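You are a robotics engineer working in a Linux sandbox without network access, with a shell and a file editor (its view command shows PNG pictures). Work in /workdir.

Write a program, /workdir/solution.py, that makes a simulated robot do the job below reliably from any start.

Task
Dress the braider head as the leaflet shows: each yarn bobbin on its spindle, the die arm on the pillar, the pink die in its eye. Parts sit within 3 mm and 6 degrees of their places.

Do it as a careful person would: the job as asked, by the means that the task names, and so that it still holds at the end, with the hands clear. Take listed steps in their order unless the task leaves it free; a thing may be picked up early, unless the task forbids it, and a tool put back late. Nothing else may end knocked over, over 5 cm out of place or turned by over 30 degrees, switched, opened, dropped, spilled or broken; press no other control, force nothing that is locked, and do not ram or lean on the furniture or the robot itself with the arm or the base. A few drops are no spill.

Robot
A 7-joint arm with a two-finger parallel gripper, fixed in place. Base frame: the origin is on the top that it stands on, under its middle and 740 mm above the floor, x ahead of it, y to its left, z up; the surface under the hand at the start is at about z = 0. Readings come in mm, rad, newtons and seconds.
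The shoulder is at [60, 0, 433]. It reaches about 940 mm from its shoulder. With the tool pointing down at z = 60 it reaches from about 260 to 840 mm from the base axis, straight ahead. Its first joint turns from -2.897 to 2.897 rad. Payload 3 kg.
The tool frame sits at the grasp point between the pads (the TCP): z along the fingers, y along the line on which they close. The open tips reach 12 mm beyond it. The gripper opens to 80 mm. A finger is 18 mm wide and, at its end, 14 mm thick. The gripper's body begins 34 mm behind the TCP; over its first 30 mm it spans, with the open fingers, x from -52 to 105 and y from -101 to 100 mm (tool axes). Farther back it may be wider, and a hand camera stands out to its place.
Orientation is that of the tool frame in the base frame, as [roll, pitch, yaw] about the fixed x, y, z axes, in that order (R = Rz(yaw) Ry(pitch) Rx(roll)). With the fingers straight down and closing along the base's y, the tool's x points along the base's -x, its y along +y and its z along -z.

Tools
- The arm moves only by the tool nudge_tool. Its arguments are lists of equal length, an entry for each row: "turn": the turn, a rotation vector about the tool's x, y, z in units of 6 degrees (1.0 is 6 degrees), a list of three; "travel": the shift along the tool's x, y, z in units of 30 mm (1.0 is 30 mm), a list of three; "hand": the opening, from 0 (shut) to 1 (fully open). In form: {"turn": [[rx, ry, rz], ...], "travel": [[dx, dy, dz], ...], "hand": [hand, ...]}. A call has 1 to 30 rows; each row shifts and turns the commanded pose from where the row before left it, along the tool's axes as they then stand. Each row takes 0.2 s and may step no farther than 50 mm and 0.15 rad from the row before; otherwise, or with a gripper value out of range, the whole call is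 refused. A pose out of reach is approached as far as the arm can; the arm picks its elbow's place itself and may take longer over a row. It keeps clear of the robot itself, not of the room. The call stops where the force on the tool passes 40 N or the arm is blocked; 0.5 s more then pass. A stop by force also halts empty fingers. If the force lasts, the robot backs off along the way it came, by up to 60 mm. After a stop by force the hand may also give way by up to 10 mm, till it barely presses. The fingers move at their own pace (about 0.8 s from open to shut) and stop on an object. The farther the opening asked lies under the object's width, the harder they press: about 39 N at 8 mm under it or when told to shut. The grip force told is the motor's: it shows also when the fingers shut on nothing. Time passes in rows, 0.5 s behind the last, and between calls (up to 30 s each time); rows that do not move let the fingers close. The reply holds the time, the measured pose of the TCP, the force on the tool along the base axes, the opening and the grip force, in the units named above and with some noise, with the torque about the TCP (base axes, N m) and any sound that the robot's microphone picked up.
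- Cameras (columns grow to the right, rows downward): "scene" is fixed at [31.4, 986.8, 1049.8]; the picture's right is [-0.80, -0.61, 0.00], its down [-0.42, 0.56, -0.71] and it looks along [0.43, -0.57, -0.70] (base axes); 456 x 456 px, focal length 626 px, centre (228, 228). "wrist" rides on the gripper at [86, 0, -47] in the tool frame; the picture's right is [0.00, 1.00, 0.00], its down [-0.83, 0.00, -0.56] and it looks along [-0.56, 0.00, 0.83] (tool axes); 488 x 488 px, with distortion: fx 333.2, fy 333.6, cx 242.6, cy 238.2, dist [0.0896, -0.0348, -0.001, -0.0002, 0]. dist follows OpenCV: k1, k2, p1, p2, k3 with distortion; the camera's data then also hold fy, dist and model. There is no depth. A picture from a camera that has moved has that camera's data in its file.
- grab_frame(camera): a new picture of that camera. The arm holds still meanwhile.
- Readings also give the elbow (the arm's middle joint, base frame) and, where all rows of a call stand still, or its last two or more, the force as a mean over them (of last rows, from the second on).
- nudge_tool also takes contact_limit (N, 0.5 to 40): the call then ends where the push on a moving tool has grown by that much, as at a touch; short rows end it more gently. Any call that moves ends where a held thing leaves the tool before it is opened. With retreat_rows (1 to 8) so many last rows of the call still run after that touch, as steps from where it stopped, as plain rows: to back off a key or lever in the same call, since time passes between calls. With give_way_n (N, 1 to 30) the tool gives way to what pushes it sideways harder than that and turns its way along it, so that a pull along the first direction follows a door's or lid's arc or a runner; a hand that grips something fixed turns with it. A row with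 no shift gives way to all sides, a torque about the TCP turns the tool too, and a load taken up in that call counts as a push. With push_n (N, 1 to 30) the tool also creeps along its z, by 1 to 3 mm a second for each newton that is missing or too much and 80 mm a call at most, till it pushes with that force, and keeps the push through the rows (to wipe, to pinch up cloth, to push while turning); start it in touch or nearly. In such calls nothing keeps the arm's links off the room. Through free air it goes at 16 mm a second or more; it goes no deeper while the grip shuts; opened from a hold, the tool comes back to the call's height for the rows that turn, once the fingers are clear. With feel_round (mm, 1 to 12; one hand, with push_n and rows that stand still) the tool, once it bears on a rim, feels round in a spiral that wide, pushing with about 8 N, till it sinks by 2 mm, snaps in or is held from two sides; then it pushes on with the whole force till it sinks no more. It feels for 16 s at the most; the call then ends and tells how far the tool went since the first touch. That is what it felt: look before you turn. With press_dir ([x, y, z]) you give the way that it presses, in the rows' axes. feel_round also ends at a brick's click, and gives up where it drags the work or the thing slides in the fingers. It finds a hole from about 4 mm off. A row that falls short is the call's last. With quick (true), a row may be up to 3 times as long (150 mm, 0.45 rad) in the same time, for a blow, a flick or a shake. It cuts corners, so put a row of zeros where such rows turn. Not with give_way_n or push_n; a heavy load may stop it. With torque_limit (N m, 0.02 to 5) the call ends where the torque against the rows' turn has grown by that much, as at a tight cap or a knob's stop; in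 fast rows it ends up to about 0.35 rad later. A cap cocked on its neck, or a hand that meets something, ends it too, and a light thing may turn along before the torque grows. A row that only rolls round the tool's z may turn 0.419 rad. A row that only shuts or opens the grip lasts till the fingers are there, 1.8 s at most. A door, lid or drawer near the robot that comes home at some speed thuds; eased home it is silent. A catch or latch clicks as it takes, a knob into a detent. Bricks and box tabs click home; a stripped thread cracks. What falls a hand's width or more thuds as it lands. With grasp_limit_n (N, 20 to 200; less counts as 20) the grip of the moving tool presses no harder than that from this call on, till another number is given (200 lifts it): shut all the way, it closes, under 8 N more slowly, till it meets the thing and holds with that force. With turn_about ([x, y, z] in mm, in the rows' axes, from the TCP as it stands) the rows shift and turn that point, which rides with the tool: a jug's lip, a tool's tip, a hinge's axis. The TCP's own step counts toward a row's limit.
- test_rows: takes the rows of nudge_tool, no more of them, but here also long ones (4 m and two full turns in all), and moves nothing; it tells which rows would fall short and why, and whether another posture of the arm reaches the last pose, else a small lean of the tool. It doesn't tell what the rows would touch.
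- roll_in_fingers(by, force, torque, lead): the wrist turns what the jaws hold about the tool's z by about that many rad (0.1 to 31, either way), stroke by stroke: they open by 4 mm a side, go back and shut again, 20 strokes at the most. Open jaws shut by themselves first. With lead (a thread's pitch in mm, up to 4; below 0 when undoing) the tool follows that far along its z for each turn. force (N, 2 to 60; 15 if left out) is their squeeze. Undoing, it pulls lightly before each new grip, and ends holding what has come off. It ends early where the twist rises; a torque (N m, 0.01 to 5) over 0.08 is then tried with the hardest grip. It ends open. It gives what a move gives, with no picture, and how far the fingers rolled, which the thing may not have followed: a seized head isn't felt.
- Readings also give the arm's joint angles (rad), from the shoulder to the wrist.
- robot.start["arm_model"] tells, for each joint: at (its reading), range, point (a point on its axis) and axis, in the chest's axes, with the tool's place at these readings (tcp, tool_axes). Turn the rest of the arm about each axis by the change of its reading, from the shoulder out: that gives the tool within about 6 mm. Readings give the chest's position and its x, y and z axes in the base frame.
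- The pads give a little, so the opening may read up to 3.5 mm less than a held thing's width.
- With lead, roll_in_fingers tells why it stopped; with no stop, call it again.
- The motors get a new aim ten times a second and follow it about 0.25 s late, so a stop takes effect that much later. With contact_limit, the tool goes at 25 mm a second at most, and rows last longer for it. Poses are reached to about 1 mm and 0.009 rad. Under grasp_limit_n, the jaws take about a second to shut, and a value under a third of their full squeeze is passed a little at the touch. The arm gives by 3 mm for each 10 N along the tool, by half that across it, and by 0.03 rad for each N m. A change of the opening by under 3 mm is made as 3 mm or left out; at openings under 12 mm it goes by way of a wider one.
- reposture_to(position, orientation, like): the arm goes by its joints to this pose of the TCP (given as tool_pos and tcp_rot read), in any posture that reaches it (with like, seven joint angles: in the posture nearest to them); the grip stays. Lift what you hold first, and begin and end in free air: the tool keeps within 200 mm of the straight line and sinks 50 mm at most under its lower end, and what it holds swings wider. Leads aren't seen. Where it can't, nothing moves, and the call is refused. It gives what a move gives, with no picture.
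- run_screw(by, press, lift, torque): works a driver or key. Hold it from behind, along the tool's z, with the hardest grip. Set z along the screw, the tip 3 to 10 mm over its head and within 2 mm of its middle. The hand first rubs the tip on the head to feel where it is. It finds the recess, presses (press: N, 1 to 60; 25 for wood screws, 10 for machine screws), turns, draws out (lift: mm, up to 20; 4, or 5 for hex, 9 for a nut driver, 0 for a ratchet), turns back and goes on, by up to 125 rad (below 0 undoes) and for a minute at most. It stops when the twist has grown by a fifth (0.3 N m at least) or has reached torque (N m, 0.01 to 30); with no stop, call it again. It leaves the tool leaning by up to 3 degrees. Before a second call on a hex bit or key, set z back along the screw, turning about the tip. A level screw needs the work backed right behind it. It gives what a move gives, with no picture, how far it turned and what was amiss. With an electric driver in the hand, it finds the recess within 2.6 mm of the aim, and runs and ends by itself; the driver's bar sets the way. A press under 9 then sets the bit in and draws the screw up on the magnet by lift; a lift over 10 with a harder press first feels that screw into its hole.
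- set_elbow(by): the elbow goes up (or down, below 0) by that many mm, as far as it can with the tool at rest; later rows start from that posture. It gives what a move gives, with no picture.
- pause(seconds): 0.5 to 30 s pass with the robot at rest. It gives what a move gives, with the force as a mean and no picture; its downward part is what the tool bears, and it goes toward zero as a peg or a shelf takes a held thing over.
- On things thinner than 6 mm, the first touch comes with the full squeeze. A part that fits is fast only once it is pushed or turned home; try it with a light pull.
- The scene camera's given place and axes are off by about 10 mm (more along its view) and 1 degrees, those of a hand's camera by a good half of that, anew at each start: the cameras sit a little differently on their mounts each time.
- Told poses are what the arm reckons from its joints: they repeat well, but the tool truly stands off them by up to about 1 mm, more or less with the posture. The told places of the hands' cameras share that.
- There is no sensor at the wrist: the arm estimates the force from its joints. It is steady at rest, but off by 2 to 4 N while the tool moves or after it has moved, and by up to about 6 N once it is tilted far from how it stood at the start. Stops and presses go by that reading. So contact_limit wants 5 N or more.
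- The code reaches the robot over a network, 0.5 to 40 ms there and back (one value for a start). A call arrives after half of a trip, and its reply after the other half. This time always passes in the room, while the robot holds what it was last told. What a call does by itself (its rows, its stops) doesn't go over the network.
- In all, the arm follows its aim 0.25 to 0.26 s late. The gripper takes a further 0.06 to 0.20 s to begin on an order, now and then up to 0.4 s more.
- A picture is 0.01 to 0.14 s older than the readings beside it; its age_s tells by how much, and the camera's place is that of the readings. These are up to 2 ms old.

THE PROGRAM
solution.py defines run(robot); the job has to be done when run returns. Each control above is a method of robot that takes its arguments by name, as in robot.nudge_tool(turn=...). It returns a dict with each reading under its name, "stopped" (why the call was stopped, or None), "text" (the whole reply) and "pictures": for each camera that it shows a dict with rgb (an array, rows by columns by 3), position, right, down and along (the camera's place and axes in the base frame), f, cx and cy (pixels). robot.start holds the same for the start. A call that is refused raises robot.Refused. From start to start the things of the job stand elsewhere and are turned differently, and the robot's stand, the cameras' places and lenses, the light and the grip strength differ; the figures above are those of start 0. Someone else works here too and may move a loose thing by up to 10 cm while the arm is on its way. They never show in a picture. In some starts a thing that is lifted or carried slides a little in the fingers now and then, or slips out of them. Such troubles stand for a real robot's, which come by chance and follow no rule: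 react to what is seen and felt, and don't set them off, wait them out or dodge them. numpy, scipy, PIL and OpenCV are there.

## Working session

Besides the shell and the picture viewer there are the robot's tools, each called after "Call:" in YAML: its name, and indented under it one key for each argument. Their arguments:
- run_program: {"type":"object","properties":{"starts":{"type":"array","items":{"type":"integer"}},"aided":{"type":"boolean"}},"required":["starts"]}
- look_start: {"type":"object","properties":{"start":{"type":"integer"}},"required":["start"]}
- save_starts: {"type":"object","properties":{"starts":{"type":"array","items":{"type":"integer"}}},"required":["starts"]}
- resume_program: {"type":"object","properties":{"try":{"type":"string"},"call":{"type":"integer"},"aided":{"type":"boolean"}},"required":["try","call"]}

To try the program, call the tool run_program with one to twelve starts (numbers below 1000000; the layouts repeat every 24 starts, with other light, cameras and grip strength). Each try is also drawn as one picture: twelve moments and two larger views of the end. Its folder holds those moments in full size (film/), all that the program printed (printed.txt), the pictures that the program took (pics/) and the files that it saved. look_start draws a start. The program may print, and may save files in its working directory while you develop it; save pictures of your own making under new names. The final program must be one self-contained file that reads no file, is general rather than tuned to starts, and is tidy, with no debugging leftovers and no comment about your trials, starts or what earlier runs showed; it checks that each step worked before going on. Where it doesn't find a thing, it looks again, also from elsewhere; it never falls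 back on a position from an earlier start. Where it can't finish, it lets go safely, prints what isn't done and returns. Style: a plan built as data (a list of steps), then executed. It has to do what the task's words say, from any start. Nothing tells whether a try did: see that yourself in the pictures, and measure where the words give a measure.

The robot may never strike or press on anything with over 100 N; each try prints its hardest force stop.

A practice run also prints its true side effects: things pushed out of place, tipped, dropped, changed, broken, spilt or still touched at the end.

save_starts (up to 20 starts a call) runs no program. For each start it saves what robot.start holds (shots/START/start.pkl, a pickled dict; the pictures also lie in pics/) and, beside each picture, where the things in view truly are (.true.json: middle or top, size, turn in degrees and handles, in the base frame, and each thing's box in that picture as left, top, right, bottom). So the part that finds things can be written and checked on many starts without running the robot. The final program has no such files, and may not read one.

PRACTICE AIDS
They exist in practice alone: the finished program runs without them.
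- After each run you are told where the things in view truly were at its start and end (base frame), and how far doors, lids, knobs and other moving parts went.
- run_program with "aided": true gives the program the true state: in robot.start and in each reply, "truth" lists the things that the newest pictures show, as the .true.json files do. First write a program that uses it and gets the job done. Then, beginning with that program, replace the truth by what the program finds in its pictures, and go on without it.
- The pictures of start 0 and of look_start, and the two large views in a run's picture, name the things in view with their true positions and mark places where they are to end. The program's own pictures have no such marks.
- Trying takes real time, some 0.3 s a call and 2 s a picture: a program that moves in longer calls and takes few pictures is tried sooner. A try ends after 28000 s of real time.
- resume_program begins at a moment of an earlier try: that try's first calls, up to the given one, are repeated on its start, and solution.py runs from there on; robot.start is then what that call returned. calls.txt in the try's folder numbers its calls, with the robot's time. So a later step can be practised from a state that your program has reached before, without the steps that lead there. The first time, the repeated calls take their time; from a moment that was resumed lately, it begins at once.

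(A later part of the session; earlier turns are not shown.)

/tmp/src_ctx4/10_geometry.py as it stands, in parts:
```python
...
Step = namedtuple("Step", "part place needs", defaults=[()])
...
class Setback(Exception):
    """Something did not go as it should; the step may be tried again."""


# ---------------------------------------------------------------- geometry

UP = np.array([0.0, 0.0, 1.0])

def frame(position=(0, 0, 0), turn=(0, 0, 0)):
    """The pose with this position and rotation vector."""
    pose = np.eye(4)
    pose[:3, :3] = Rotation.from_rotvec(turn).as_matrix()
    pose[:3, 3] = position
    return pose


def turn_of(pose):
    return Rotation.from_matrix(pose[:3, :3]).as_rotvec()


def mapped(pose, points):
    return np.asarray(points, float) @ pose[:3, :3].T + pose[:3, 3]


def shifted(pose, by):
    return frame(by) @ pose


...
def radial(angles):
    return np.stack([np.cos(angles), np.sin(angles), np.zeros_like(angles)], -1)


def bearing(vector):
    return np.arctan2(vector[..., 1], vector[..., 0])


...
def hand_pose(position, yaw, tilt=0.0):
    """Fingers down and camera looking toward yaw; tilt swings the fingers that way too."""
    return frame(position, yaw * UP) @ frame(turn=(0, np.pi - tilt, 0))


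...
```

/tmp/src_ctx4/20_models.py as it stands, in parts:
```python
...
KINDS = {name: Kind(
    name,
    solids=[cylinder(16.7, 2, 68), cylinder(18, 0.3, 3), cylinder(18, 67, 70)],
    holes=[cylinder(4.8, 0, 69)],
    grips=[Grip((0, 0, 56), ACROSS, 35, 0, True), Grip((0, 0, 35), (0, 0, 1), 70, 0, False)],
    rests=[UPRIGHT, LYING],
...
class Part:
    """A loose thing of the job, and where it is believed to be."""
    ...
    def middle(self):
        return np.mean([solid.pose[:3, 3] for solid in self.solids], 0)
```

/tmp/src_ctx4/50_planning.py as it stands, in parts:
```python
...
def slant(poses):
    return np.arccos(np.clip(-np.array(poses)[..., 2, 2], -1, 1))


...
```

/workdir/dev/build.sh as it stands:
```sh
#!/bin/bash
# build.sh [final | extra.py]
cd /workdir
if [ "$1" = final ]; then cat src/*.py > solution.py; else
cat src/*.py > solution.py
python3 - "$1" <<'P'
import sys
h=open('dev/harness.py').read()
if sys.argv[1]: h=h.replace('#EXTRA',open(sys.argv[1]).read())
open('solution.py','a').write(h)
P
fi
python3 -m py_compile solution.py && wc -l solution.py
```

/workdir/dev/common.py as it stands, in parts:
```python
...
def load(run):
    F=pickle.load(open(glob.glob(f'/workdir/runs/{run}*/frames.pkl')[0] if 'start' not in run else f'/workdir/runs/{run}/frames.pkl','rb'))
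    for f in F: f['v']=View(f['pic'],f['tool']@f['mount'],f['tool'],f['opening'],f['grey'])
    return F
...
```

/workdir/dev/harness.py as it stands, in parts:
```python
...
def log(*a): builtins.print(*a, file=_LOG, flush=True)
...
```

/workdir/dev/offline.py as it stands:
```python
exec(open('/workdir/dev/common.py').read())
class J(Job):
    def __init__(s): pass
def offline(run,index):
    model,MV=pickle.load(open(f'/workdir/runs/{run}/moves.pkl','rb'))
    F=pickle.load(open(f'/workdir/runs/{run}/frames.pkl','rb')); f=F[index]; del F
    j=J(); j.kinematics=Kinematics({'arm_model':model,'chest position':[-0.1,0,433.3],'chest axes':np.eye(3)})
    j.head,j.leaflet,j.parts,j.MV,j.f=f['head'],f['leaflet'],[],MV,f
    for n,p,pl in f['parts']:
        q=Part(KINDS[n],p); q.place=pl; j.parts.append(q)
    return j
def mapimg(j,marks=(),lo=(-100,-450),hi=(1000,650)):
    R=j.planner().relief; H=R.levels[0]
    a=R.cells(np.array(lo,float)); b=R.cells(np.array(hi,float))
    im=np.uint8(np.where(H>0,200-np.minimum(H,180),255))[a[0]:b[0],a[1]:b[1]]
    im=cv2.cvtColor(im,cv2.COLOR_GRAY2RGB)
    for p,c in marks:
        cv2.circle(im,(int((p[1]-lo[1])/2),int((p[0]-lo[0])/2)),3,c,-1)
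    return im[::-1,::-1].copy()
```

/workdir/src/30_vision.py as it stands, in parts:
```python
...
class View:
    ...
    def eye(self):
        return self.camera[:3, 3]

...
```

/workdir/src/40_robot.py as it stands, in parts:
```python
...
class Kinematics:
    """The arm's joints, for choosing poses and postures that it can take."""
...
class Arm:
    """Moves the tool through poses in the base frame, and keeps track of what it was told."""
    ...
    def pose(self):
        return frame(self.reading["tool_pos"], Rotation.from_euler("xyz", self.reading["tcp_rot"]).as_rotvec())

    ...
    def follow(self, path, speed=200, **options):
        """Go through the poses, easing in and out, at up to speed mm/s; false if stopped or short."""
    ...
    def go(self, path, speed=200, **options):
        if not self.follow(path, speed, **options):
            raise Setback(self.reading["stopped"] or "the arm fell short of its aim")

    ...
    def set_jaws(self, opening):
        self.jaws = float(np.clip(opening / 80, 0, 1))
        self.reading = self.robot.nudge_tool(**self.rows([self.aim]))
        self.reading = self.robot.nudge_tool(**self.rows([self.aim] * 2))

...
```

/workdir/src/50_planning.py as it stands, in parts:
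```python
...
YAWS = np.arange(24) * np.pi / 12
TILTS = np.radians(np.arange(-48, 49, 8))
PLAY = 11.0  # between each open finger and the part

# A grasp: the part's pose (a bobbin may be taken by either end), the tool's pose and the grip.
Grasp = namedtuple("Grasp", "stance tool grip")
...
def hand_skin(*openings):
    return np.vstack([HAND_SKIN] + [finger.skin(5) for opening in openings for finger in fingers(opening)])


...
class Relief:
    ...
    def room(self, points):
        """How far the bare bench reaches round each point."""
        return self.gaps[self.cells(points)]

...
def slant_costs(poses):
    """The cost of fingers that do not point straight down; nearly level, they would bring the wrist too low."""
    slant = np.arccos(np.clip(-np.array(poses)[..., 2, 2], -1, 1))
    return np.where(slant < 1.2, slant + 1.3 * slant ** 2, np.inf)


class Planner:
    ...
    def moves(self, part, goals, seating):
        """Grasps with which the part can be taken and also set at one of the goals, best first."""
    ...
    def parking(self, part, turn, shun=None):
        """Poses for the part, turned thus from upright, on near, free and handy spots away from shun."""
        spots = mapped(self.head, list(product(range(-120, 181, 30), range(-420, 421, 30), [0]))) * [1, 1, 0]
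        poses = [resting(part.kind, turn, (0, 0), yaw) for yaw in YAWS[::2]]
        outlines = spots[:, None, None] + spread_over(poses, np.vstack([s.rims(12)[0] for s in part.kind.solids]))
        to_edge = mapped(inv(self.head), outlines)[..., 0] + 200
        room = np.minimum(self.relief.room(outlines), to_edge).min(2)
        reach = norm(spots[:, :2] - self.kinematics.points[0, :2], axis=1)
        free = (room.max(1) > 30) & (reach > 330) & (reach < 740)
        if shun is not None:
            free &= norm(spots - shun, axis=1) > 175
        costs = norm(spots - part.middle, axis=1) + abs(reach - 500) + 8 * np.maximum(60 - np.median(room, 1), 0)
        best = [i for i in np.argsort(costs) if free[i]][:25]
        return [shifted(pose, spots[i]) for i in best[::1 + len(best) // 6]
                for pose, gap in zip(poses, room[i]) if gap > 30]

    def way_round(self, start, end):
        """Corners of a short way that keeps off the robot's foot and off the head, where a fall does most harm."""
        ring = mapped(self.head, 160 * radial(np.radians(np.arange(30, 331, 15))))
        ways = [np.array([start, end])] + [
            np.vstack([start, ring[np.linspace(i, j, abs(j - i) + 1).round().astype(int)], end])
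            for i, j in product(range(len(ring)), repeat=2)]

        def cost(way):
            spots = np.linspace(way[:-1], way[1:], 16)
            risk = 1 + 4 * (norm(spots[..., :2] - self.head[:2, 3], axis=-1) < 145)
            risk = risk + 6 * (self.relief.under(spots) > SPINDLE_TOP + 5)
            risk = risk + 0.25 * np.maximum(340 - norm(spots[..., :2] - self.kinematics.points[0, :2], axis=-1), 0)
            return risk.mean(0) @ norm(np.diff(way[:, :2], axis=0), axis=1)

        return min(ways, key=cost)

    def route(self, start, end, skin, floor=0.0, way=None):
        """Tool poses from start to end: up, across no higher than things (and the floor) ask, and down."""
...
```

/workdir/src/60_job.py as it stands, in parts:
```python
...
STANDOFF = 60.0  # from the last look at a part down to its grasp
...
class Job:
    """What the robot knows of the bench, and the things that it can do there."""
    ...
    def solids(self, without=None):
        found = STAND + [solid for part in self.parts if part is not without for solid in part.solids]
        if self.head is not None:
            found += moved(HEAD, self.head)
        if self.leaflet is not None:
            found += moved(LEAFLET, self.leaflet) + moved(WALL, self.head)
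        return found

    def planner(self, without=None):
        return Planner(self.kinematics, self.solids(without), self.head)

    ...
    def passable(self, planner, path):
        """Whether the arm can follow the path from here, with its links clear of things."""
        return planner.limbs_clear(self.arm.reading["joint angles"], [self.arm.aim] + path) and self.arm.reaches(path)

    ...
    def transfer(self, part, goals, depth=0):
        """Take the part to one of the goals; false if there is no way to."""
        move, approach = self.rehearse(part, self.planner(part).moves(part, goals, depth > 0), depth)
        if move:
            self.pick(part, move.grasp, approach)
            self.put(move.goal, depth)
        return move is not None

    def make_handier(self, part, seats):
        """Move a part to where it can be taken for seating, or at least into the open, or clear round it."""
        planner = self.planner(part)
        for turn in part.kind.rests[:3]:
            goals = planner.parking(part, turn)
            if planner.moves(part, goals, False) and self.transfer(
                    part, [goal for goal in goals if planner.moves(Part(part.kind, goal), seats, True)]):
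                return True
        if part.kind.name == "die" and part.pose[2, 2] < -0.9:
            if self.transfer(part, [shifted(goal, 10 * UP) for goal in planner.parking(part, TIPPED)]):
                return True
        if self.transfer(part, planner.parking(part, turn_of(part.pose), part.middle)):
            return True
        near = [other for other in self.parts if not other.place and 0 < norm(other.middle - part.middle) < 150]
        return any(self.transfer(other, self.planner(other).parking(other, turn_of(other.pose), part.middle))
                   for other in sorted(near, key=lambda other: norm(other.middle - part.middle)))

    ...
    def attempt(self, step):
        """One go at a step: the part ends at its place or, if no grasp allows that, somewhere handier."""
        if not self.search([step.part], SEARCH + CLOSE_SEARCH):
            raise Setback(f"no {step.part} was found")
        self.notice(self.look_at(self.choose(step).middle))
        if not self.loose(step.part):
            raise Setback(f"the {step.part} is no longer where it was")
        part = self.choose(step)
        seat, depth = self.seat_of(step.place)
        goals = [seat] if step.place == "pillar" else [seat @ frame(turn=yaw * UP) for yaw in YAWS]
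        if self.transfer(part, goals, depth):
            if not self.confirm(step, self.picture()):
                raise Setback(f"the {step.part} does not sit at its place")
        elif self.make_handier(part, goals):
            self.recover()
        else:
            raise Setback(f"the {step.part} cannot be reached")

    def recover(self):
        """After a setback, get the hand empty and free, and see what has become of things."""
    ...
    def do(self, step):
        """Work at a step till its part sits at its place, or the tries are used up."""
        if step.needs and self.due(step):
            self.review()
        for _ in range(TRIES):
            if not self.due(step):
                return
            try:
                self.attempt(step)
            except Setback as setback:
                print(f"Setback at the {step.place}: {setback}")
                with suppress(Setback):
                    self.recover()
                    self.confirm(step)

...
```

```bash
cd /workdir; python3 - <<'P'
def sub(p,a,b):
    s=open(p).read(); assert s.count(a)==1,(p,a,s.count(a)); open(p,'w').write(s.replace(a,b))
P='src/50_planning.py'
sub(P,'''    def way_round(self, start, end):''','''    def drags(self, part):
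        """Tool poses with shut fingertips on a low part, best first, and the shift that draws it into the open."""
        skin = np.vstack([solid.skin(5) for solid in part.solids])
        ways = 70 * radial(YAWS)
        if part.kind.solids[0].round and abs(part.pose[2, 2]) < 0.9:
            ways = 70 * radial(bearing(part.pose[:3, 2]) + np.array([0, np.pi]))
        swept = skin + (ways[:, None] * np.linspace(0.1, 1, 10)[:, None])[:, :, None]
        to_edge = mapped(inv(self.head), swept)[..., 0] + BENCH_FRONT
        way = ways[np.exp(-np.minimum(self.relief.room(swept), to_edge) / 15).mean((1, 2)).argmin()]
        top = (*part.middle[:2], skin[norm((skin - part.middle)[:, :2], axis=1) < 14, 2].max())
        tools = np.array([hand_pose(top, yaw, tilt) @ frame((10 * np.sign(tilt), 0, -12))
                          for yaw, tilt in product(YAWS, TILTS)])
        costs = slant_costs(tools) + sum(self.costs(shifted(tools, share * way), hand_skin(0)) for share in (0, 0.5, 1))
        return [tools[i] for i in np.argsort(costs) if np.isfinite(costs[i]) and top[2] < 40], way

    def way_round(self, start, end):''')
sub(P,"[..., 0] + 200\n","[..., 0] + BENCH_FRONT\n")
sub(P,"PLAY = 11.0  # between each open finger and the part\n","PLAY = 11.0  # between each open finger and the part\nBENCH_FRONT = 200.0  # how far from the head's middle, away from the pillar, a part may be set down\n")
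J='src/60_job.py'
sub(J,'''    def make_handier(self, part, seats):''','''    def drag(self, part):
        """Press the shut fingertips on a part and draw it out of a tight spot; false if there is no way to."""
        crowded = self.planner()
        tools, way = self.planner(part).drags(part)
        for tool in tools[:12]:
            approach = crowded.route(self.arm.aim, shifted(tool, 15 * UP), hand_skin(0), 70)
            if self.passable(crowded, [*approach[::3], tool, shifted(tool, way)]):
                self.arm.set_jaws(0)
                self.arm.go(approach)
                self.arm.follow([shifted(tool, -6 * UP)], 10, contact_limit=6)
                self.arm.follow([shifted(self.arm.aim, way)], 25, contact_limit=15)
                self.arm.go([shifted(self.arm.aim, STANDOFF * UP)], 40)
                self.parts.remove(part)
                return True
        return False

    def make_handier(self, part, seats):''')
sub(J,'''        if self.transfer(part, planner.parking(part, turn_of(part.pose), part.middle)):
            return True
''','''        if self.transfer(part, planner.parking(part, turn_of(part.pose), part.middle)) or self.drag(part):
            return True
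''')
P
cat > dev/mkresume.py <<'P'
# mkresume.py run frameindex "python statements with j" > /tmp/x.py : continue from the state noted at that picture
import sys,pickle,base64
f=pickle.load(open(f'/workdir/runs/{sys.argv[1]}/frames.pkl','rb'))[int(sys.argv[2])]
model=pickle.load(open(f'/workdir/runs/{sys.argv[1]}/moves.pkl','rb'))[0]
st={k:f[k] for k in ('head','leaflet','mount','grey','parts')}; st['model']=model
print(f'''import base64
_S=_pk.loads(base64.b64decode({base64.b64encode(pickle.dumps(st))!r}))
print = lambda *a: (log('PRINT', *a), builtins.print(*a))
def run(robot):
    robot.start=dict(robot.start,arm_model=_S['model'],**{{'chest position':[-0.1,0,433.3],'chest axes':np.eye(3)}})
    j=Job.__new__(Job); j.robot,j.arm,j.kinematics=robot,Arm(robot),Kinematics(robot.start)
    j.head,j.leaflet,j.mount,j.grey,j.held,j.ready,j.parts=_S['head'],_S['leaflet'],_S['mount'],_S['grey'],None,True,[]
    for n,p,pl in _S['parts']:
        q=Part(KINDS[n],p); q.place=pl; j.parts.append(q)
    {sys.argv[3]}
''')
P
grep -n "picture 7[45]" -B2 -A1 runs/021_start31/log.txt | cut -c1-120; grep -n "picture 104" -B1 runs/021_start30/log.txt | cut -c1-100; sed -n '564,568p' runs/021_start30/calls.txt | cut -c1-100; python3 - <<'P'
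exec(open('/workdir/dev/offline.py').read())
for run,i,near in (('021_start24',29,(661,204,18)),('021_start31',75,(289,346,18)),('021_start30',105,(749,31,18))):
    j=offline(run,i); part=min(j.parts,key=lambda p:norm(p.middle-near)); t=time.time(); T,way=j.planner(part).drags(part)
    print(len(T),way,time.time()-t,T and (np.degrees(slant(T[0])),T[0][:3,3],mapped(T[0],[(10,0,12),(-10,0,12)])))
P
```

```text
583-    388 repos 0  t=638 [308.4 377.2 334.6] F [0.2 0.1 0.9] o 80.0 0.0 q [ 0.9  0.1  0.1  2.2 -0.   1.3  0. ]  
584-    389 nudge 4  t=640 [308.8 377.  335. ] F [-0.3  0.8  1.2] o 80.0 0.0 q [ 0.9  0.1  0.1  2.2 -0.   1.3  0. ]  
585:  picture 74
586-  noticed ['blue [591, 433, 35]', 'white[514, 415, 35]', 'white[598, 199, 35]', 'white[846, 338, 35]', 'blue [288, 3
--
595-    391 repos 0  t=642 [329. 407. 335.] F [-1.1 -0.7 -0.7] o 80.0 0.0 q [ 1.   0.2 -0.   2.   0.   1.4  0. ]  
596-    392 nudge 4  t=643 [329.  407.  335.1] F [-1.1 -0.7 -0.7] o 80.0 0.0 q [ 1.   0.2 -0.   2.   0.   1.4  0. ]  
597:  picture 75
598-  noticed ['blue [591, 433, 35]', 'white[514, 415, 35]', 'white[598, 199, 35]', 'white[846, 338, 35]', 'blue [289, 3
923-    564 nudge 4  t=1061 [752.6  20.2 334.8] F [-1.2  0.  -1.6] o 80.1 0.0 q [ 0.   1.  -0.   0.8
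924:  picture 104
564 1060.7 s nudge_tool
565 1060.8 s grab_frame
566 1064.6 s reposture_to
567 1066.0 s nudge_tool
568 1067.5 s nudge_tool
58 [ 68.79 -12.96   0.  ] 0.6280398368835449 (np.float64(0.0), array([661.51, 203.77,  46.51]), array([[651.85, 206.36,  34.51],
       [671.17, 201.19,  34.51]]))
34 [13.26 68.73  0.  ] 0.39458227157592773 (np.float64(32.000000000000014), array([280.64, 357.99,  39.3 ]), array([[288.06, 345.14,  34.43],
       [279.58, 359.83,  23.83]]))
27 [63.13 30.24  0.  ] 0.3389928340911865 (np.float64(8.000000000000027), array([745.8 ,  41.73,  44.93]), array([[743.67,  49.68,  31.66],
       [748.79,  30.55,  34.44]]))
```

```bash
cd /workdir; sed -i 's/frame((10 \* np.sign(tilt), 0, -12))/frame((-10 * np.sign(tilt), 0, -12))/' src/50_planning.py; python3 dev/mkresume.py 021_start31 75 "j.do(PLAN[2])" > /tmp/x.py; dev/build.sh /tmp/x.py
```

```text
1660 solution.py
```

Call:
resume_program:
  try: "021_start31"
  call: 392
  aided: true

```text
start 31: the program ran to its end; ended at 824 s after 89 calls; force stops 0; side effects: none; picture: runs/022_start31/film.png
truly, at the start (base frame, mm): yarn bobbin middle [416.0, 428.0, 35.0], turned 130.0 degrees; yarn bobbin middle [846.0, 338.0, 35.0], turned 32.0 degrees; yarn bobbin middle [319.0, 448.0, 35.0], turned 37.0 degrees; yarn bobbin middle [598.0, 200.0, 35.0], turned 92.0 degrees; yarn bobbin middle [34.0, 319.0, 35.0], turned 61.0 degrees; yarn bobbin middle [514.0, 415.0, 35.0], turned -159.0 degrees; yarn bobbin middle [591.0, 434.0, 35.0], turned -66.0 degrees; yarn bobbin middle [219.0, 459.0, 35.0], turned -67.0 degrees; die arm middle [190.0, 336.0, 12.0], turned 62.0 degrees; braiding die middle [243.0, 222.0, 14.0], turned -178.0 degrees
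truly, at the end (base frame, mm):
```

```bash
cd /workdir; grep -v "fit q\|picture\|repos\|nudge [124] " runs/022_start31/log.txt | sed -E 's/ q \[[^]]*\]//' | cut -c1-190 | head -40
```

```text
STEP Step(part='blue bobbin', place='spindle 4', needs=())
  noticed ['blue [591, 433, 35]', 'white[514, 415, 35]', 'white[598, 199, 35]', 'white[846, 338, 35]', 'blue [288, 345, 18]', 'die a[710, 287, 8]', 'die[679, 202, 14]', 'white[589, 352, 35]'
  moves 0 []
  moves 0 []
  moves 0 []
  moves 0 []
    7 nudge 11  t=652 [288.  343.3  65. ] F [-1.   1.6  1.8] o 0.0 22.1  
    8 nudge 14 {'contact_limit': 6} t=655 [289.  343.4  50. ] F [-1.9  1.4  0.8] o 0.0 21.9 stopped in row 12: the force on the tool changed by as much as was asked; the commanded pose now l
    9 nudge 17 {'contact_limit': 15} t=659 [300.8 411.9  49.4] F [-2.6 -1.6  0.3] o 0.0 22.5  
    10 nudge 11  t=661 [301.4 412.4 109.6] F [-0.6  0.6  0.2] o 0.0 22.1  
RECOVER
    12 nudge 9  t=664 [300.8 412.4 334.8] F [-0.7  1.1  0.1] o 0.0 22.7  
  noticed ['blue [591, 433, 35]', 'white[514, 415, 35]', 'white[598, 199, 35]', 'white[846, 338, 35]', 'die a[710, 287, 8]', 'die[679, 202, 14]', 'white[589, 352, 35]', 'blue [290, 355, 18]'
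STEP Step(part='blue bobbin', place='spindle 4', needs=())
  noticed ['blue [591, 433, 35]', 'white[514, 415, 35]', 'white[598, 199, 35]', 'white[846, 338, 35]', 'die a[710, 287, 8]', 'die[679, 202, 14]', 'white[589, 352, 35]', 'blue [290, 356, 18]'
  moves 0 []
  moves 0 []
  moves 12 ['6.9/0/0/70', '6.9/0/0/70', '7.3/0/0/70']
  moves 0 []
  moves 1 ['8.1/24/0/35']
  moves 1 ['6.2/24/0/35']
  moves 1 ['6.4/24/0/35']
  moves 1 ['9.4/24/0/35']
  moves 0 []
  moves 0 []
  moves 1 ['8.1/24/0/35']
  moves 1 ['6.2/24/0/35']
  moves 1 ['6.4/24/0/35']
  moves 1 ['9.4/24/0/35']
  moves 0 []
  moves 0 []
  moves 1 ['6.1/24/0/35']
  moves 1 ['6.2/24/0/35']
  moves 1 ['6.5/24/0/35']
  moves 0 []
  moves 0 []
  moves 0 []
  moves 1 ['6.4/24/0/35']
  moves 1 ['6.2/24/0/35']
  moves 1 ['6.5/24/0/35']
```

```bash
cd /workdir; grep -v "fit q\|picture\|repos\|nudge [124] \|moves" runs/022_start31/log.txt | sed -E 's/ q \[[^]]*\]//' | cut -c1-130 | tail -n +13 | grep -v "nudge.*o [0-9.]* [0-9.]*  $" | sed -E "s/noticed.*, ('[^']*')\]$/noticed \1/" | head -30
python3 - <<'P'
def sub(p,a,b):
    s=open(p).read(); assert s.count(a)==1,(p,a,s.count(a)); open(p,'w').write(s.replace(a,b))
sub('/workdir/src/60_job.py','''                self.arm.follow([shifted(self.arm.aim, way)], 25, contact_limit=15)
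''','''                pressed = shifted(self.arm.aim, -2.5 * UP)
                self.arm.follow([pressed, shifted(pressed, way)], 25, contact_limit=25)
''')
P
python3 dev/mkresume.py 021_start31 75 "j.do(PLAN[2])" > /tmp/x.py; dev/build.sh /tmp/x.py
```

```text
  hold [ 0.7 35.   0.5] [ 69.3 -69.3  69.3] NOW blue bobbin [199.3 382.1  93.5] tilt 89.9 ERR [-0.7 -0.9  0.5] truetilt 90 trueyaw
RECOVER
  noticed ['blue [591, 433, 35]', 'white[514, 415, 35]', 'white[598, 199, 35]', 'white[846, 338, 35]', 'die a[710, 287, 8]', 'die[
STEP Step(part='blue bobbin', place='spindle 4', needs=())
  noticed ['blue [591, 433, 35]', 'white[514, 415, 35]', 'white[598, 199, 35]', 'white[846, 338, 35]', 'die a[710, 287, 8]', 'die[
  LIMBS not clear
  hold [37.2 -0.  41.8] [  -0. -138.    0.] NOW blue bobbin [139.2 381.4 110. ] tilt 0.1 ERR [-0.8 -0.6  1. ] truetilt 180 trueyaw
    58 nudge 7 {'contact_limit': 8} t=777 [140.  382.3  56.5] F [-1.6  0.4 -0.6] o 34.4 28.1 stopped in row 7: the force on the to
RECOVER
  noticed ['blue [591, 433, 35]', 'white[514, 415, 35]', 'white[598, 199, 35]', 'white[846, 338, 35]', 'die a[710, 287, 8]', 'die[
STEP Step(part='blue bobbin', place='spindle 4', needs=())
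  noticed ['blue [591, 433, 35]', 'white[514, 415, 35]', 'white[598, 199, 35]', 'white[846, 338, 35]', 'die a[710, 287, 8]', 'die[
  hold [ 0.3  0.  56.6] [-46.5 173.9  -0. ] NOW blue bobbin [375.5 342.8 173.9] tilt 0.3 ERR [-0.5 -0.2 -0.1] truetilt 180 trueyaw
    85 nudge 7 {'contact_limit': 8} t=820 [375.5 343.4 102.4] F [-1.2  1.1  0.3] o 34.4 28.4 stopped in row 7: the force on the to
cpu 46.478135504 calls 89
1661 solution.py
```

Call:
resume_program:
  try: "021_start31"
  call: 392

```text
start 31: the program ran to its end; ended at 777 s after 65 calls; force stops 0; side effects: none; picture: runs/023_start31/film.png
truly, at the start (base frame, mm): yarn bobbin middle [416.0, 428.0, 35.0], turned 130.0 degrees; yarn bobbin middle [846.0, 338.0, 35.0], turned 32.0 degrees; yarn bobbin middle [319.0, 448.0, 35.0], turned 37.0 degrees; yarn bobbin middle [598.0, 200.0, 35.0], turned 92.0 degrees; yarn bobbin middle [34.0, 319.0, 35.0], turned 61.0 degrees; yarn bobbin middle [514.0, 415.0, 35.0], turned -159.0 degrees; yarn bobbin middle [591.0, 434.0, 35.0], turned -66.0 degrees; yarn bobbin middle [219.0, 459.0, 35.0], turned -67.0 degrees; die arm middle [190.0, 336.0, 12.0], turned 62.0 degrees; braiding die middle [243.0, 222.0, 14.0], turned -178.0 degrees
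truly, at the end (base frame, mm): yarn bobbin middle [329.0, 228.0, 81.0], turned 101.0 degrees; yarn bobbin middle [846.0, 338.0, 35.0], turned 32.0 degrees; yarn bobbin middle [377.0, 343.0, 81.0], turned -94.0 degrees; yarn bobbin middle [598.0, 200.0, 35.0], turned 92.0 degrees; yarn bobbin middle [492.0, 295.0, 81.0], turned -49.0 degrees; yarn bobbin middle [514.0, 415.0, 35.0], turned -159.0 degrees; yarn bobbin middle [591.0, 434.0, 35.0], turned -66.0 degrees; yarn bobbin middle [589.0, 352.0, 35.0], turned -95.0 degrees; die arm middle [711.0, 287.0, 12.0], turned 32.0 degrees; braiding die middle [679.0, 203.0, 14.0], turned 152.0 degrees
```

```bash
cd /workdir; cat > dev/brief.sh <<'P'
#!/bin/bash
grep -v "fit q\|picture\|repos\|nudge [124] \|moves\|RECOVER" /workdir/runs/$1/log.txt | sed -E 's/ q \[[^]]*\]//' | sed -E "s/noticed.*, ('[^']*')\]$/noticed \1/; s/STEP Step.*place='([^']*)'.*/STEP \1/; s/the force on the tool changed.*/touch/" | grep -v "nudge [0-9]*  t=.*o [0-9.]* [0-9.]*  $" | cut -c1-140 | head -${2:-30}
P
chmod +x dev/brief.sh; dev/brief.sh 023_start31 16;  python3 dev/mkresume.py 021_start30 105 "j.do(PLAN[6])" > /tmp/x.py; dev/build.sh /tmp/x.py
```

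```text
STEP spindle 4
  noticed 'white[589, 352, 35]'
    8 nudge 14 {'contact_limit': 6} t=655 [289.2 343.6  50. ] F [-1.3  0.8 -0.2] o 0.0 21.9 stopped in row 12: touch
    9 nudge 18 {'contact_limit': 25} t=659 [302.1 412.4  50. ] F [-2.4 -4.1  8.1] o 0.0 21.5  
  noticed 'blue [301, 414, 18]'
STEP spindle 4
  noticed 'blue [301, 414, 18]'
  LIMBS not clear
    25 nudge 14 {'contact_limit': 10} t=705 [305.7 434.9  18. ] F [-2.4  0.2 -0.3] o 57.0 0.0  
  hold [37.2 -0.  41.7] [  -0. -138.    0.] NOW blue bobbin [139.8 351.3 109.7] tilt 0.2
    33 nudge 17 {'contact_limit': 8} t=726 [140.7 351.6  63.8] F [-0.2  1.2 -1.5] o 34.4 28.1  
    34 nudge 7 {'contact_limit': 8} t=728 [140.9 351.1  56.5] F [0.8 1.9 0.4] o 34.4 27.7  
  noticed 'blue [141, 351, 35]'
STEP spindle 4
  noticed 'blue [141, 351, 35]'
    52 nudge 14 {'contact_limit': 10} t=756 [140.9 351.   55.7] F [-1.4  0.4 -0.2] o 57.0 0.1  
1661 solution.py
```

Call:
resume_program:
  try: "021_start30"
  call: 564

```text
start 30: the program ran to its end; ended at 1256 s after 90 calls; force stops 0; side effects: none; picture: runs/024_start30/film.png
truly, at the start (base frame, mm): yarn bobbin middle [599.0, 336.0, 35.0], turned 117.0 degrees; yarn bobbin middle [806.0, 259.0, 35.0], turned 13.0 degrees; yarn bobbin middle [358.0, 76.0, 35.0], turned 1.0 degrees; yarn bobbin middle [836.0, 339.0, 35.0], turned -171.0 degrees; yarn bobbin middle [295.0, 170.0, 35.0], turned 101.0 degrees; yarn bobbin middle [652.0, 155.0, 35.0], turned 135.0 degrees; yarn bobbin middle [707.0, 354.0, 35.0], turned -22.0 degrees; yarn bobbin middle [308.0, 256.0, 35.0], turned -7.0 degrees; die arm middle [390.0, 377.0, 12.0], turned -65.0 degrees; braiding die middle [256.0, 308.0, 14.0], turned -7.0 degrees
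truly, at the end (base frame, mm):
```

```bash
cd /workdir; dev/brief.sh 024_start30 30
```

```text
STEP spindle 5
  noticed 'white[748, 29, 18]'
    8 nudge 14 {'contact_limit': 6} t=1075 [749.5  29.3  47.3] F [ 0.2  0.2 -0.3] o 0.0 15.2 stopped in row 12: touch
    9 nudge 18 {'contact_limit': 25} t=1079 [813.2  59.2  47.2] F [-3.6 -0.2  5.3] o 0.0 14.8  
  noticed 'white[805, 54, 18]'
STEP spindle 5
  noticed 'white[805, 54, 18]'
    25 nudge 14 {'contact_limit': 10} t=1120 [807.1  53.7  16.8] F [ 0.   1.1 -1. ] o 79.7 0.1  
  hold [-0.2 35.  -0.3] [ 72.9 -63.4  63.3] NOW white bobbin [669.  300.2  93.2] tilt 90.1
    32 nudge 17 {'contact_limit': 8} t=1133 [668.4 300.3  26.1] F [-0.1  0.1 -1.3] o 69.9 19.9  
    33 nudge 7 {'contact_limit': 8} t=1135 [669.3 300.6  18.4] F [-0.2  0.2 -1.2] o 69.9 19.6  
  noticed 'white[667, 301, 18]'
STEP spindle 5
  noticed 'white[667, 301, 18]'
    50 nudge 14 {'contact_limit': 10} t=1186 [679.4 319.4  16.3] F [-0.5  0.  -1.5] o 57.0 0.1  
  hold [-51.8   0.   22.2] [151.    0.   98.1] NOW white bobbin [699.  271.1 108.6] tilt 0.1
    58 nudge 17 {'contact_limit': 8} t=1206 [699.  270.4  62.5] F [ 0.2 -0.3 -1.8] o 34.5 20.6  
    59 nudge 8 {'contact_limit': 8} t=1208 [699.3 271.2  57.6] F [-1.7 -0.7  3.7] o 34.5 20.0  
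  noticed 'white[697, 272, 35]'
STEP spindle 5
  noticed 'white[697, 271, 35]'
    77 nudge 14 {'contact_limit': 10} t=1235 [698.7 272.5  56.8] F [-0.7  0.5  0.6] o 57.0 0.1  
  hold [-0.6 -0.1 57. ] [ -89.8 -156.    -0.2] NOW white bobbin [492.5 292.6 172.2] tilt 0.3
    84 nudge 12 {'contact_limit': 8} t=1247 [492.5 292.5 172.5] F [ 0.   1.6 -1.8] o 34.9 20.4  
    85 nudge 16 {'contact_limit': 8} t=1250 [493.1 292.6 108.2] F [ 0.   0.6 -0.7] o 34.9 19.7  
    86 nudge 7 {'contact_limit': 8} t=1252 [493.  292.6 102.5] F [-0.1  0.8 -1.1] o 34.9 20.3 stopped in row 6: touch
cpu 48.787257877 calls 90
```

```bash
cd /workdir; python3 - <<'P'
def sub(p,a,b):
    s=open(p).read(); assert s.count(a)==1,(p,a,s.count(a)); open(p,'w').write(s.replace(a,b))
J='src/60_job.py'
sub(J,'''        else:
            raise Setback(f"the {step.part} cannot be reached")
''','''        else:
            raise OutOfReach(f"the {step.part} cannot be reached")
''')
sub(J,'''                self.attempt(step)
            except Setback as setback:
''','''                self.attempt(step)
            except OutOfReach as setback:
                print(f"Putting off the {step.place}: {setback}")
                return
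            except Setback as setback:
''')
sub('src/10_geometry.py','''the step may be tried again."""
''','''the step may be tried again."""


class OutOfReach(Setback):
    """A part cannot be taken as things stand; it may be once others are out of the way."""
''')
P
(echo "SEED=5; TILT=(0.6,1.3); HEIGHT=(15,60); ROOM=40; TOSSES={'pillar':2,'eye':3}; LAST='eye'"; cat dev/x_loop.py) > /tmp/x.py; dev/build.sh /tmp/x.py
```

```text
1703 solution.py
```

Call:
run_program:
  starts: [49,51,53,56]
  aided: true

```text
start 49: the program ran to its end; ended at 1058 s after 649 calls; force stops 0; side effects: none; picture: runs/025_start49/film.png
truly, at the start (base frame, mm): yarn bobbin middle [285.0, -726.0, 35.0], turned -52.0 degrees; yarn bobbin middle [293.0, -632.0, 35.0], turned 44.0 degrees; yarn bobbin middle [378.0, -311.0, 35.0], turned 82.0 degrees; yarn bobbin middle [403.0, -580.0, 35.0], turned -47.0 degrees; yarn bobbin middle [380.0, -210.0, 35.0], turned 53.0 degrees; yarn bobbin middle [377.0, -784.0, 35.0], turned 140.0 degrees; yarn bobbin middle [201.0, -770.0, 35.0], turned -129.0 degrees; yarn bobbin middle [376.0, -437.0, 35.0], turned -26.0 degrees; die arm middle [240.0, -168.0, 12.0], turned -114.0 degrees; braiding die middle [89.0, -272.0, 14.0], turned 143.0 degrees
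truly, at the end (base frame, mm): yarn bobbin middle [246.0, -542.0, 81.0], turned -45.0 degrees; yarn bobbin middle [130.0, -427.0, 81.0], turned 18.0 degrees; yarn bobbin middle [294.0, -426.0, 81.0], turned 56.0 degrees; yarn bobbin middle [294.0, -494.0, 81.0], turned -39.0 degrees; yarn bobbin middle [179.0, -379.0, 81.0], turned 3.0 degrees; yarn bobbin middle [179.0, -542.0, 81.0], turned -3.0 degrees; yarn bobbin middle [131.0, -494.0, 81.0], turned -153.0 degrees; yarn bobbin middle [246.0, -379.0, 81.0], turned 82.0 degrees; die arm middle [138.0, -460.0, 146.0], turned 90.0 degrees; braiding die middle [212.0, -460.0, 144.0], turned -10.0 degrees; braider leaflet middle [-25.0, -664.0, 133.0], turned 101.0 degrees
die arm t0@243:ok1 t0@237:ok1
die t90@291:ok1 t180@273:ok3 t72@238:ok2

start 51: the program ran to its end; ended at 990 s after 624 calls; force stops 0; side effects: none; picture: runs/025_start51/film.png
truly, at the start (base frame, mm): yarn bobbin middle [366.0, -215.0, 35.0], turned 93.0 degrees; yarn bobbin middle [568.0, -639.0, 35.0], turned -134.0 degrees; yarn bobbin middle [126.0, -353.0, 35.0], turned 52.0 degrees; yarn bobbin middle [641.0, -542.0, 35.0], turned -16.0 degrees; yarn bobbin middle [329.0, -139.0, 35.0], turned -44.0 degrees; yarn bobbin middle [486.0, -491.0, 35.0], turned 161.0 degrees; yarn bobbin middle [484.0, -699.0, 35.0], turned 49.0 degrees; yarn bobbin middle [235.0, -142.0, 35.0], turned -138.0 degrees; die arm middle [66.0, -284.0, 12.0], turned -20.0 degrees; braiding die middle [265.0, -52.0, 14.0], turned -157.0 degrees
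truly, at the end (base frame, mm): yarn bobbin middle [415.0, -421.0, 81.0], turned 34.0 degrees; yarn bobbin middle [252.0, -422.0, 81.0], turned -149.0 degrees; yarn bobbin middle [368.0, -307.0, 81.0], turned 131.0 degrees; yarn bobbin middle [415.0, -354.0, 81.0], turned -46.0 degrees; yarn bobbin middle [253.0, -354.0, 81.0], turned -118.0 degrees; yarn bobbin middle [368.0, -469.0, 81.0], turned 148.0 degrees; yarn bobbin middle [300.0, -469.0, 81.0], turned -98.0 degrees; yarn bobbin middle [300.0, -306.0, 81.0], turned -151.0 degrees; die arm middle [499.0, -420.0, 11.0], turned -45.0 degrees; braiding die middle [265.0, -52.0, 14.0], turned -157.0 degrees; braider leaflet middle [326.0, -799.0, 133.0], turned 138.0 degrees
die arm t0@265:ok1 t173@168:FAIL10

start 53: the program ran to its end; ended at 1564 s after 879 calls; force stops 0; side effects: none; picture: runs/025_start53/film.png
truly, at the start (base frame, mm): yarn bobbin middle [623.0, -377.0, 35.0], turned 132.0 degrees; yarn bobbin middle [620.0, -507.0, 35.0], turned 37.0 degrees; yarn bobbin middle [343.0, -118.0, 35.0], turned 45.0 degrees; yarn bobbin middle [661.0, -449.0, 35.0], turned 17.0 degrees; yarn bobbin middle [266.0, 37.0, 35.0], turned -143.0 degrees; yarn bobbin middle [532.0, -464.0, 35.0], turned -97.0 degrees; yarn bobbin middle [731.0, -436.0, 35.0], turned 43.0 degrees; yarn bobbin middle [386.0, -20.0, 35.0], turned -38.0 degrees; die arm middle [552.0, -143.0, 12.0], turned 35.0 degrees; braiding die middle [275.0, -167.0, 14.0], turned -138.0 degrees
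truly, at the end (base frame, mm): yarn bobbin middle [522.0, -315.0, 81.0], turned 89.0 degrees; yarn bobbin middle [474.0, -363.0, 81.0], turned 45.0 degrees; yarn bobbin middle [474.0, -200.0, 81.0], turned 27.0 degrees; yarn bobbin middle [522.0, -248.0, 81.0], turned 40.0 degrees; yarn bobbin middle [358.0, -248.0, 81.0], turned 117.0 degrees; yarn bobbin middle [359.0, -315.0, 81.0], turned -79.0 degrees; yarn bobbin middle [407.0, -363.0, 81.0], turned 149.0 degrees; yarn bobbin middle [406.0, -200.0, 81.0], turned -72.0 degrees; die arm middle [388.0, -334.0, 146.0], turned 135.0 degrees; braiding die middle [440.0, -281.0, 144.0], turned -81.0 degrees; braider leaflet middle [490.0, -690.0, 133.0], turned 141.0 degrees
die arm t0@261:ok1 t0@269:ok1
die t90@227:ok3 t180@213:ok4 t180@181:ok7

start 56: the program ran to its end; ended at 1435 s after 786 calls; force stops 0; side effects: none; picture: runs/025_start56/film.png
truly, at the start (base frame, mm): yarn bobbin middle [809.0, -394.0, 35.0], turned -159.0 degrees; yarn bobbin middle [630.0, -173.0, 35.0], turned 117.0 degrees; yarn bobbin middle [348.0, -31.0, 35.0], turned 101.0 degrees; yarn bobbin middle [743.0, -514.0, 35.0], turned 73.0 degrees; yarn bobbin middle [311.0, 153.0, 35.0], turned 128.0 degrees; yarn bobbin middle [438.0, -357.0, 35.0], turned -106.0 degrees; yarn bobbin middle [746.0, -317.0, 35.0], turned 133.0 degrees; yarn bobbin middle [274.0, 52.0, 35.0], turned 75.0 degrees; die arm middle [151.0, -200.0, 12.0], turned -30.0 degrees; braiding die middle [255.0, 107.0, 14.0], turned 138.0 degrees
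truly, at the end (base frame, mm): yarn bobbin middle [486.0, -209.0, 81.0], turned 15.0 degrees; yarn bobbin middle [486.0, -141.0, 81.0], turned 121.0 degrees; yarn bobbin middle [438.0, -94.0, 81.0], turned 104.0 degrees; yarn bobbin middle [438.0, -256.0, 81.0], turned -164.0 degrees; yarn bobbin middle [324.0, -142.0, 81.0], turned 70.0 degrees; yarn bobbin middle [323.0, -208.0, 81.0], turned -69.0 degrees; yarn bobbin middle [371.0, -257.0, 81.0], turned -152.0 degrees; yarn bobbin middle [371.0, -94.0, 81.0], turned 43.0 degrees; die arm middle [353.0, -228.0, 146.0], turned 135.0 degrees; braiding die middle [404.0, -176.0, 144.0], turned -62.0 degrees
die arm t0@244:ok1 t0@299:ok1
die t90@219:ok6 t90@340:ok1 t72@369:ok2
```

```bash
cd /workdir; for s in 49 51 53 56; do echo == $s; grep "PRINT\|^DROP\|blocked\|CRASH" runs/025_start$s/log.txt | sed "s/'name'.*'centre'/c/; s/'size.*'tilt'//" | cut -c1-110 | uniq -c; done; awk '/^DROP/{n++} n>=2' runs/025_start51/log.txt | grep -v "fit q\|picture\|repos\|nudge [124] \|RECOVER" | sed -E 's/ q \[[^]]*\]//' | cut -c1-120 | uniq -c | head -50
```

```text
== 49
      1 DROP die arm {c: [321.0, -676.0, 12.0], : 0, 'foot_top_z': [0.0, 24.0]}
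      1 DROP die arm {c: [255.0, -226.0, 12.0], : 0, 'foot_top_z': [0.0, 24.0]}
      1 DROP die {c: [285.0, -177.0, 12.0], : 90, 'foot_top_z': [-4.0, 29.0]}
      1 DROP die {c: [203.0, -732.0, 14.0], : 180, 'foot_top_z': [0.0, 28.0]}
      1 PRINT Setback at the eye: the die does not lie as it seemed to
      1 DROP die {c: [225.0, -697.0, 11.0], : 72, 'foot_top_z': [-5.0, 28.0]}
      1 PRINT Setback at the eye: the die does not lie as it seemed to
== 51
      1 DROP die arm {c: [446.0, -628.0, 12.0], : 0, 'foot_top_z': [0.0, 24.0]}
      1 DROP die arm {c: [499.0, -420.0, 11.0], : 173, 'foot_top_z': [-13.0, 34.0]}
     10 PRINT Setback at the pillar: the die arm is no longer where it was
== 53
      1 PRINT Setback at the spindle 1: the white bobbin is no longer where it was
      1 DROP die arm {c: [629.0, -461.0, 12.0], : 0, 'foot_top_z': [0.0, 24.0]}
      1 DROP die arm {c: [668.0, -424.0, 12.0], : 0, 'foot_top_z': [0.0, 24.0]}
      1 DROP die {c: [521.0, -493.0, 12.0], : 90, 'foot_top_z': [-4.0, 28.0]}
      1 PRINT Setback at the eye: the die does not lie as it seemed to
      1 DROP die {c: [231.0, -239.0, 14.0], : 180, 'foot_top_z': [0.0, 28.0]}
      1 PRINT Setback at the eye: the die does not lie as it seemed to
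      1 DROP die {c: [586.0, -389.0, 14.0], : 180, 'foot_top_z': [0.0, 28.0]}
      3 PRINT Setback at the eye: the die does not lie as it seemed to
== 56
      1 DROP die arm {c: [559.0, -365.0, 12.0], : 0, 'foot_top_z': [0.0, 24.0]}
      1 DROP die arm {c: [626.0, -377.0, 12.0], : 0, 'foot_top_z': [0.0, 24.0]}
      1 DROP die {c: [349.0, 36.0, 12.0], : 90, 'foot_top_z': [-3.0, 27.0]}
      2 PRINT Setback at the eye: the die does not lie as it seemed to
      1 DROP die {c: [641.0, -420.0, 12.0], : 90, 'foot_top_z': [-3.0, 27.0]}
      1 DROP die {c: [718.0, -370.0, 11.0], : 72, 'foot_top_z': [-5.0, 28.0]}
      1 DROP die arm {'name': 'die arm', 'centre': [499.0, -420.0, 11.0], 'size': [34.0, 181.0, 24.0], 'yaw': -45.0, 'tilt': 173
      1 REVIEW
      1 STEP Step(part='die arm', place='pillar', needs=('spindle 1', 'spindle 2', 'spindle 3', 'spindle 4', 'spindle 5', 'spind
      1   noticed ['die[264, -52, 14]', 'die a[500, -419, 8]']
      1   moves 3 ['7.3/24/0/32', '7.8/32/0/32', '8.0/40/0/32']
      1     381 nudge 30  t=620 [ 447.1 -472.7   89. ] F [0. 1. 1.] o 54.1 0.0  
      2 SETBACK in attempt the die arm is no longer where it was
      1 PRINT Setback at the pillar: the die arm is no longer where it was
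      1     384 nudge 10  t=623 [ 447.4 -472.8  335.4] F [-0.7 -0.2 -1.9] o 54.1 0.1  
      1   noticed ['die[264, -52, 14]', 'die a[500, -420, 8]']
      1     392 nudge 5  t=638 [ 287.2 -435.7  279.8] F [-0.5  1.1  0.7] o 80.0 0.1  
      1     395 nudge 5  t=640 [ 286.8 -436.1  335.2] F [ 0.7  0.3 -1.9] o 80.0 0.0  
      1     398 nudge 5  t=646 [ 278.2 -433.8  279.5] F [ 0.3 -0.3  0.6] o 80.0 0.0  
      1 STEP Step(part='die arm', place='pillar', needs=('spindle 1', 'spindle 2', 'spindle 3', 'spindle 4', 'spindle 5', 'spind
      1     401 nudge 5  t=647 [ 278.7 -434.4  335.4] F [-1.3  0.8 -0.8] o 80.0 0.0  
      1   noticed ['die[264, -52, 14]', 'die a[500, -420, 8]']
      1   moves 3 ['7.3/24/0/32', '7.8/32/0/32', '8.0/40/0/32']
      1     406 nudge 30  t=658 [ 448.2 -473.4   89.5] F [-0.5 -0.6  0.1] o 54.1 0.0  
      2 SETBACK in attempt the die arm is no longer where it was
      1 PRINT Setback at the pillar: the die arm is no longer where it was
      1     409 nudge 10  t=661 [ 448.2 -473.2  334.8] F [ 0.1 -0.2 -1.5] o 54.1 0.0  
      1   noticed ['die[264, -52, 14]', 'die a[500, -420, 8]']
      1     417 nudge 5  t=676 [ 287.4 -436.   279.9] F [0.8 0.8 0.6] o 80.0 0.1  
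      1     420 nudge 5  t=678 [ 287.2 -436.2  335.3] F [-1.1  0.1 -1.3] o 80.0 0.1  
      1     423 nudge 5  t=684 [ 278.5 -434.5  279.6] F [0.8 0.  0.7] o 80.0 0.1  
      1 STEP Step(part='die arm', place='pillar', needs=('spindle 1', 'spindle 2', 'spindle 3', 'spindle 4', 'spindle 5', 'spind
      1     426 nudge 5  t=685 [ 278.5 -434.4  335.1] F [-0.6 -0.2 -0.9] o 80.0 0.1  
      1   noticed ['die[264, -52, 14]', 'die a[500, -420, 8]']
      1   moves 3 ['7.3/24/0/32', '7.8/32/0/32', '8.0/40/0/32']
      1     431 nudge 30  t=697 [ 448.  -472.7   89.2] F [ 0.3 -0.7 -0.2] o 54.1 0.2  
      2 SETBACK in attempt the die arm is no longer where it was
      1 PRINT Setback at the pillar: the die arm is no longer where it was
      1     434 nudge 10  t=699 [ 448.6 -473.   334.6] F [-0.5 -0.5 -0.8] o 54.1 0.0  
      1   noticed ['die[264, -52, 14]', 'die a[500, -419, 8]']
      1     442 nudge 5  t=714 [ 287.8 -436.1  279.9] F [ 0.2  0.1 -0.3] o 80.0 0.0  
      1     445 nudge 5  t=716 [ 287.  -435.8  334.7] F [ 0.  -0.9 -1.9] o 80.0 0.1  
      1     448 nudge 5  t=721 [ 278.9 -434.3  279.9] F [-0.3 -0.7  1.2] o 80.0 0.0  
      1 STEP Step(part='die arm', place='pillar', needs=('spindle 1', 'spindle 2', 'spindle 3', 'spindle 4', 'spindle 5', 'spind
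      1     451 nudge 5  t=723 [ 278.7 -434.6  335. ] F [-1.   0.7 -0.8] o 80.0 0.0  
      1   noticed ['die[264, -52, 14]', 'die a[500, -420, 8]']
      1   moves 3 ['7.3/24/0/32', '7.8/32/0/32', '8.0/40/0/32']
      1     456 nudge 30  t=734 [ 447.4 -473.4   89.5] F [-0.1  0.4  0.8] o 54.1 0.1  
      2 SETBACK in attempt the die arm is no longer where it was
      1 PRINT Setback at the pillar: the die arm is no longer where it was
      1     459 nudge 10  t=737 [ 447.9 -473.2  335.4] F [ 0.1  0.3 -1.1] o 54.1 0.0  
      1   noticed ['die[264, -52, 14]', 'die a[501, -419, 8]']
      1     467 nudge 5  t=752 [ 287.3 -435.7  280.1] F [0.1 0.8 0. ] o 80.0 0.0  
      1     470 nudge 5  t=754 [ 287.2 -435.6  334.9] F [ 0.1  0.  -0.7] o 80.0 0.1  
      1     473 nudge 5  t=760 [ 278.5 -434.3  279.9] F [ 0.4 -0.2  0.3] o 80.0 0.0  
      1 STEP Step(part='die arm', place='pillar', needs=('spindle 1', 'spindle 2', 'spindle 3', 'spindle 4', 'spindle 5', 'spind
```

```bash
cd /workdir; dev/build.sh final; awk 'length>120{print FILENAME": "FNR": "$0}' src/*.py; python3 -m pyflakes solution.py 2>&1 | head; python3 - <<'P'
import ast,re
s=open('/workdir/solution.py').read(); t=ast.parse(s)
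names=set()
for n in ast.walk(t):
    if isinstance(n,(ast.FunctionDef,ast.ClassDef)): names.add(n.name)
for n in t.body:
    if isinstance(n,ast.Assign):
        for x in ast.walk(n.targets[0]):
            if isinstance(x,ast.Name): names.add(x.id)
print([n for n in names if len(re.findall(r'\b'+n+r'\b',s))<2])
P
```

```text
1581 solution.py
src/60_job.py: 147:         head, mount, quality = fit_head(views, level, self.mount, (15, 15, 1, 0.1), (8, 8, 8, 0.02, 0.02, 0.02), reaches)
src/60_job.py: 173:             if view.shows(ends, others).mean() > 0.8 and (part.middle - view.eye)[2] < -0.65 * norm(part.middle - view.eye):
python3.13: No module named pyflakes
[]
```

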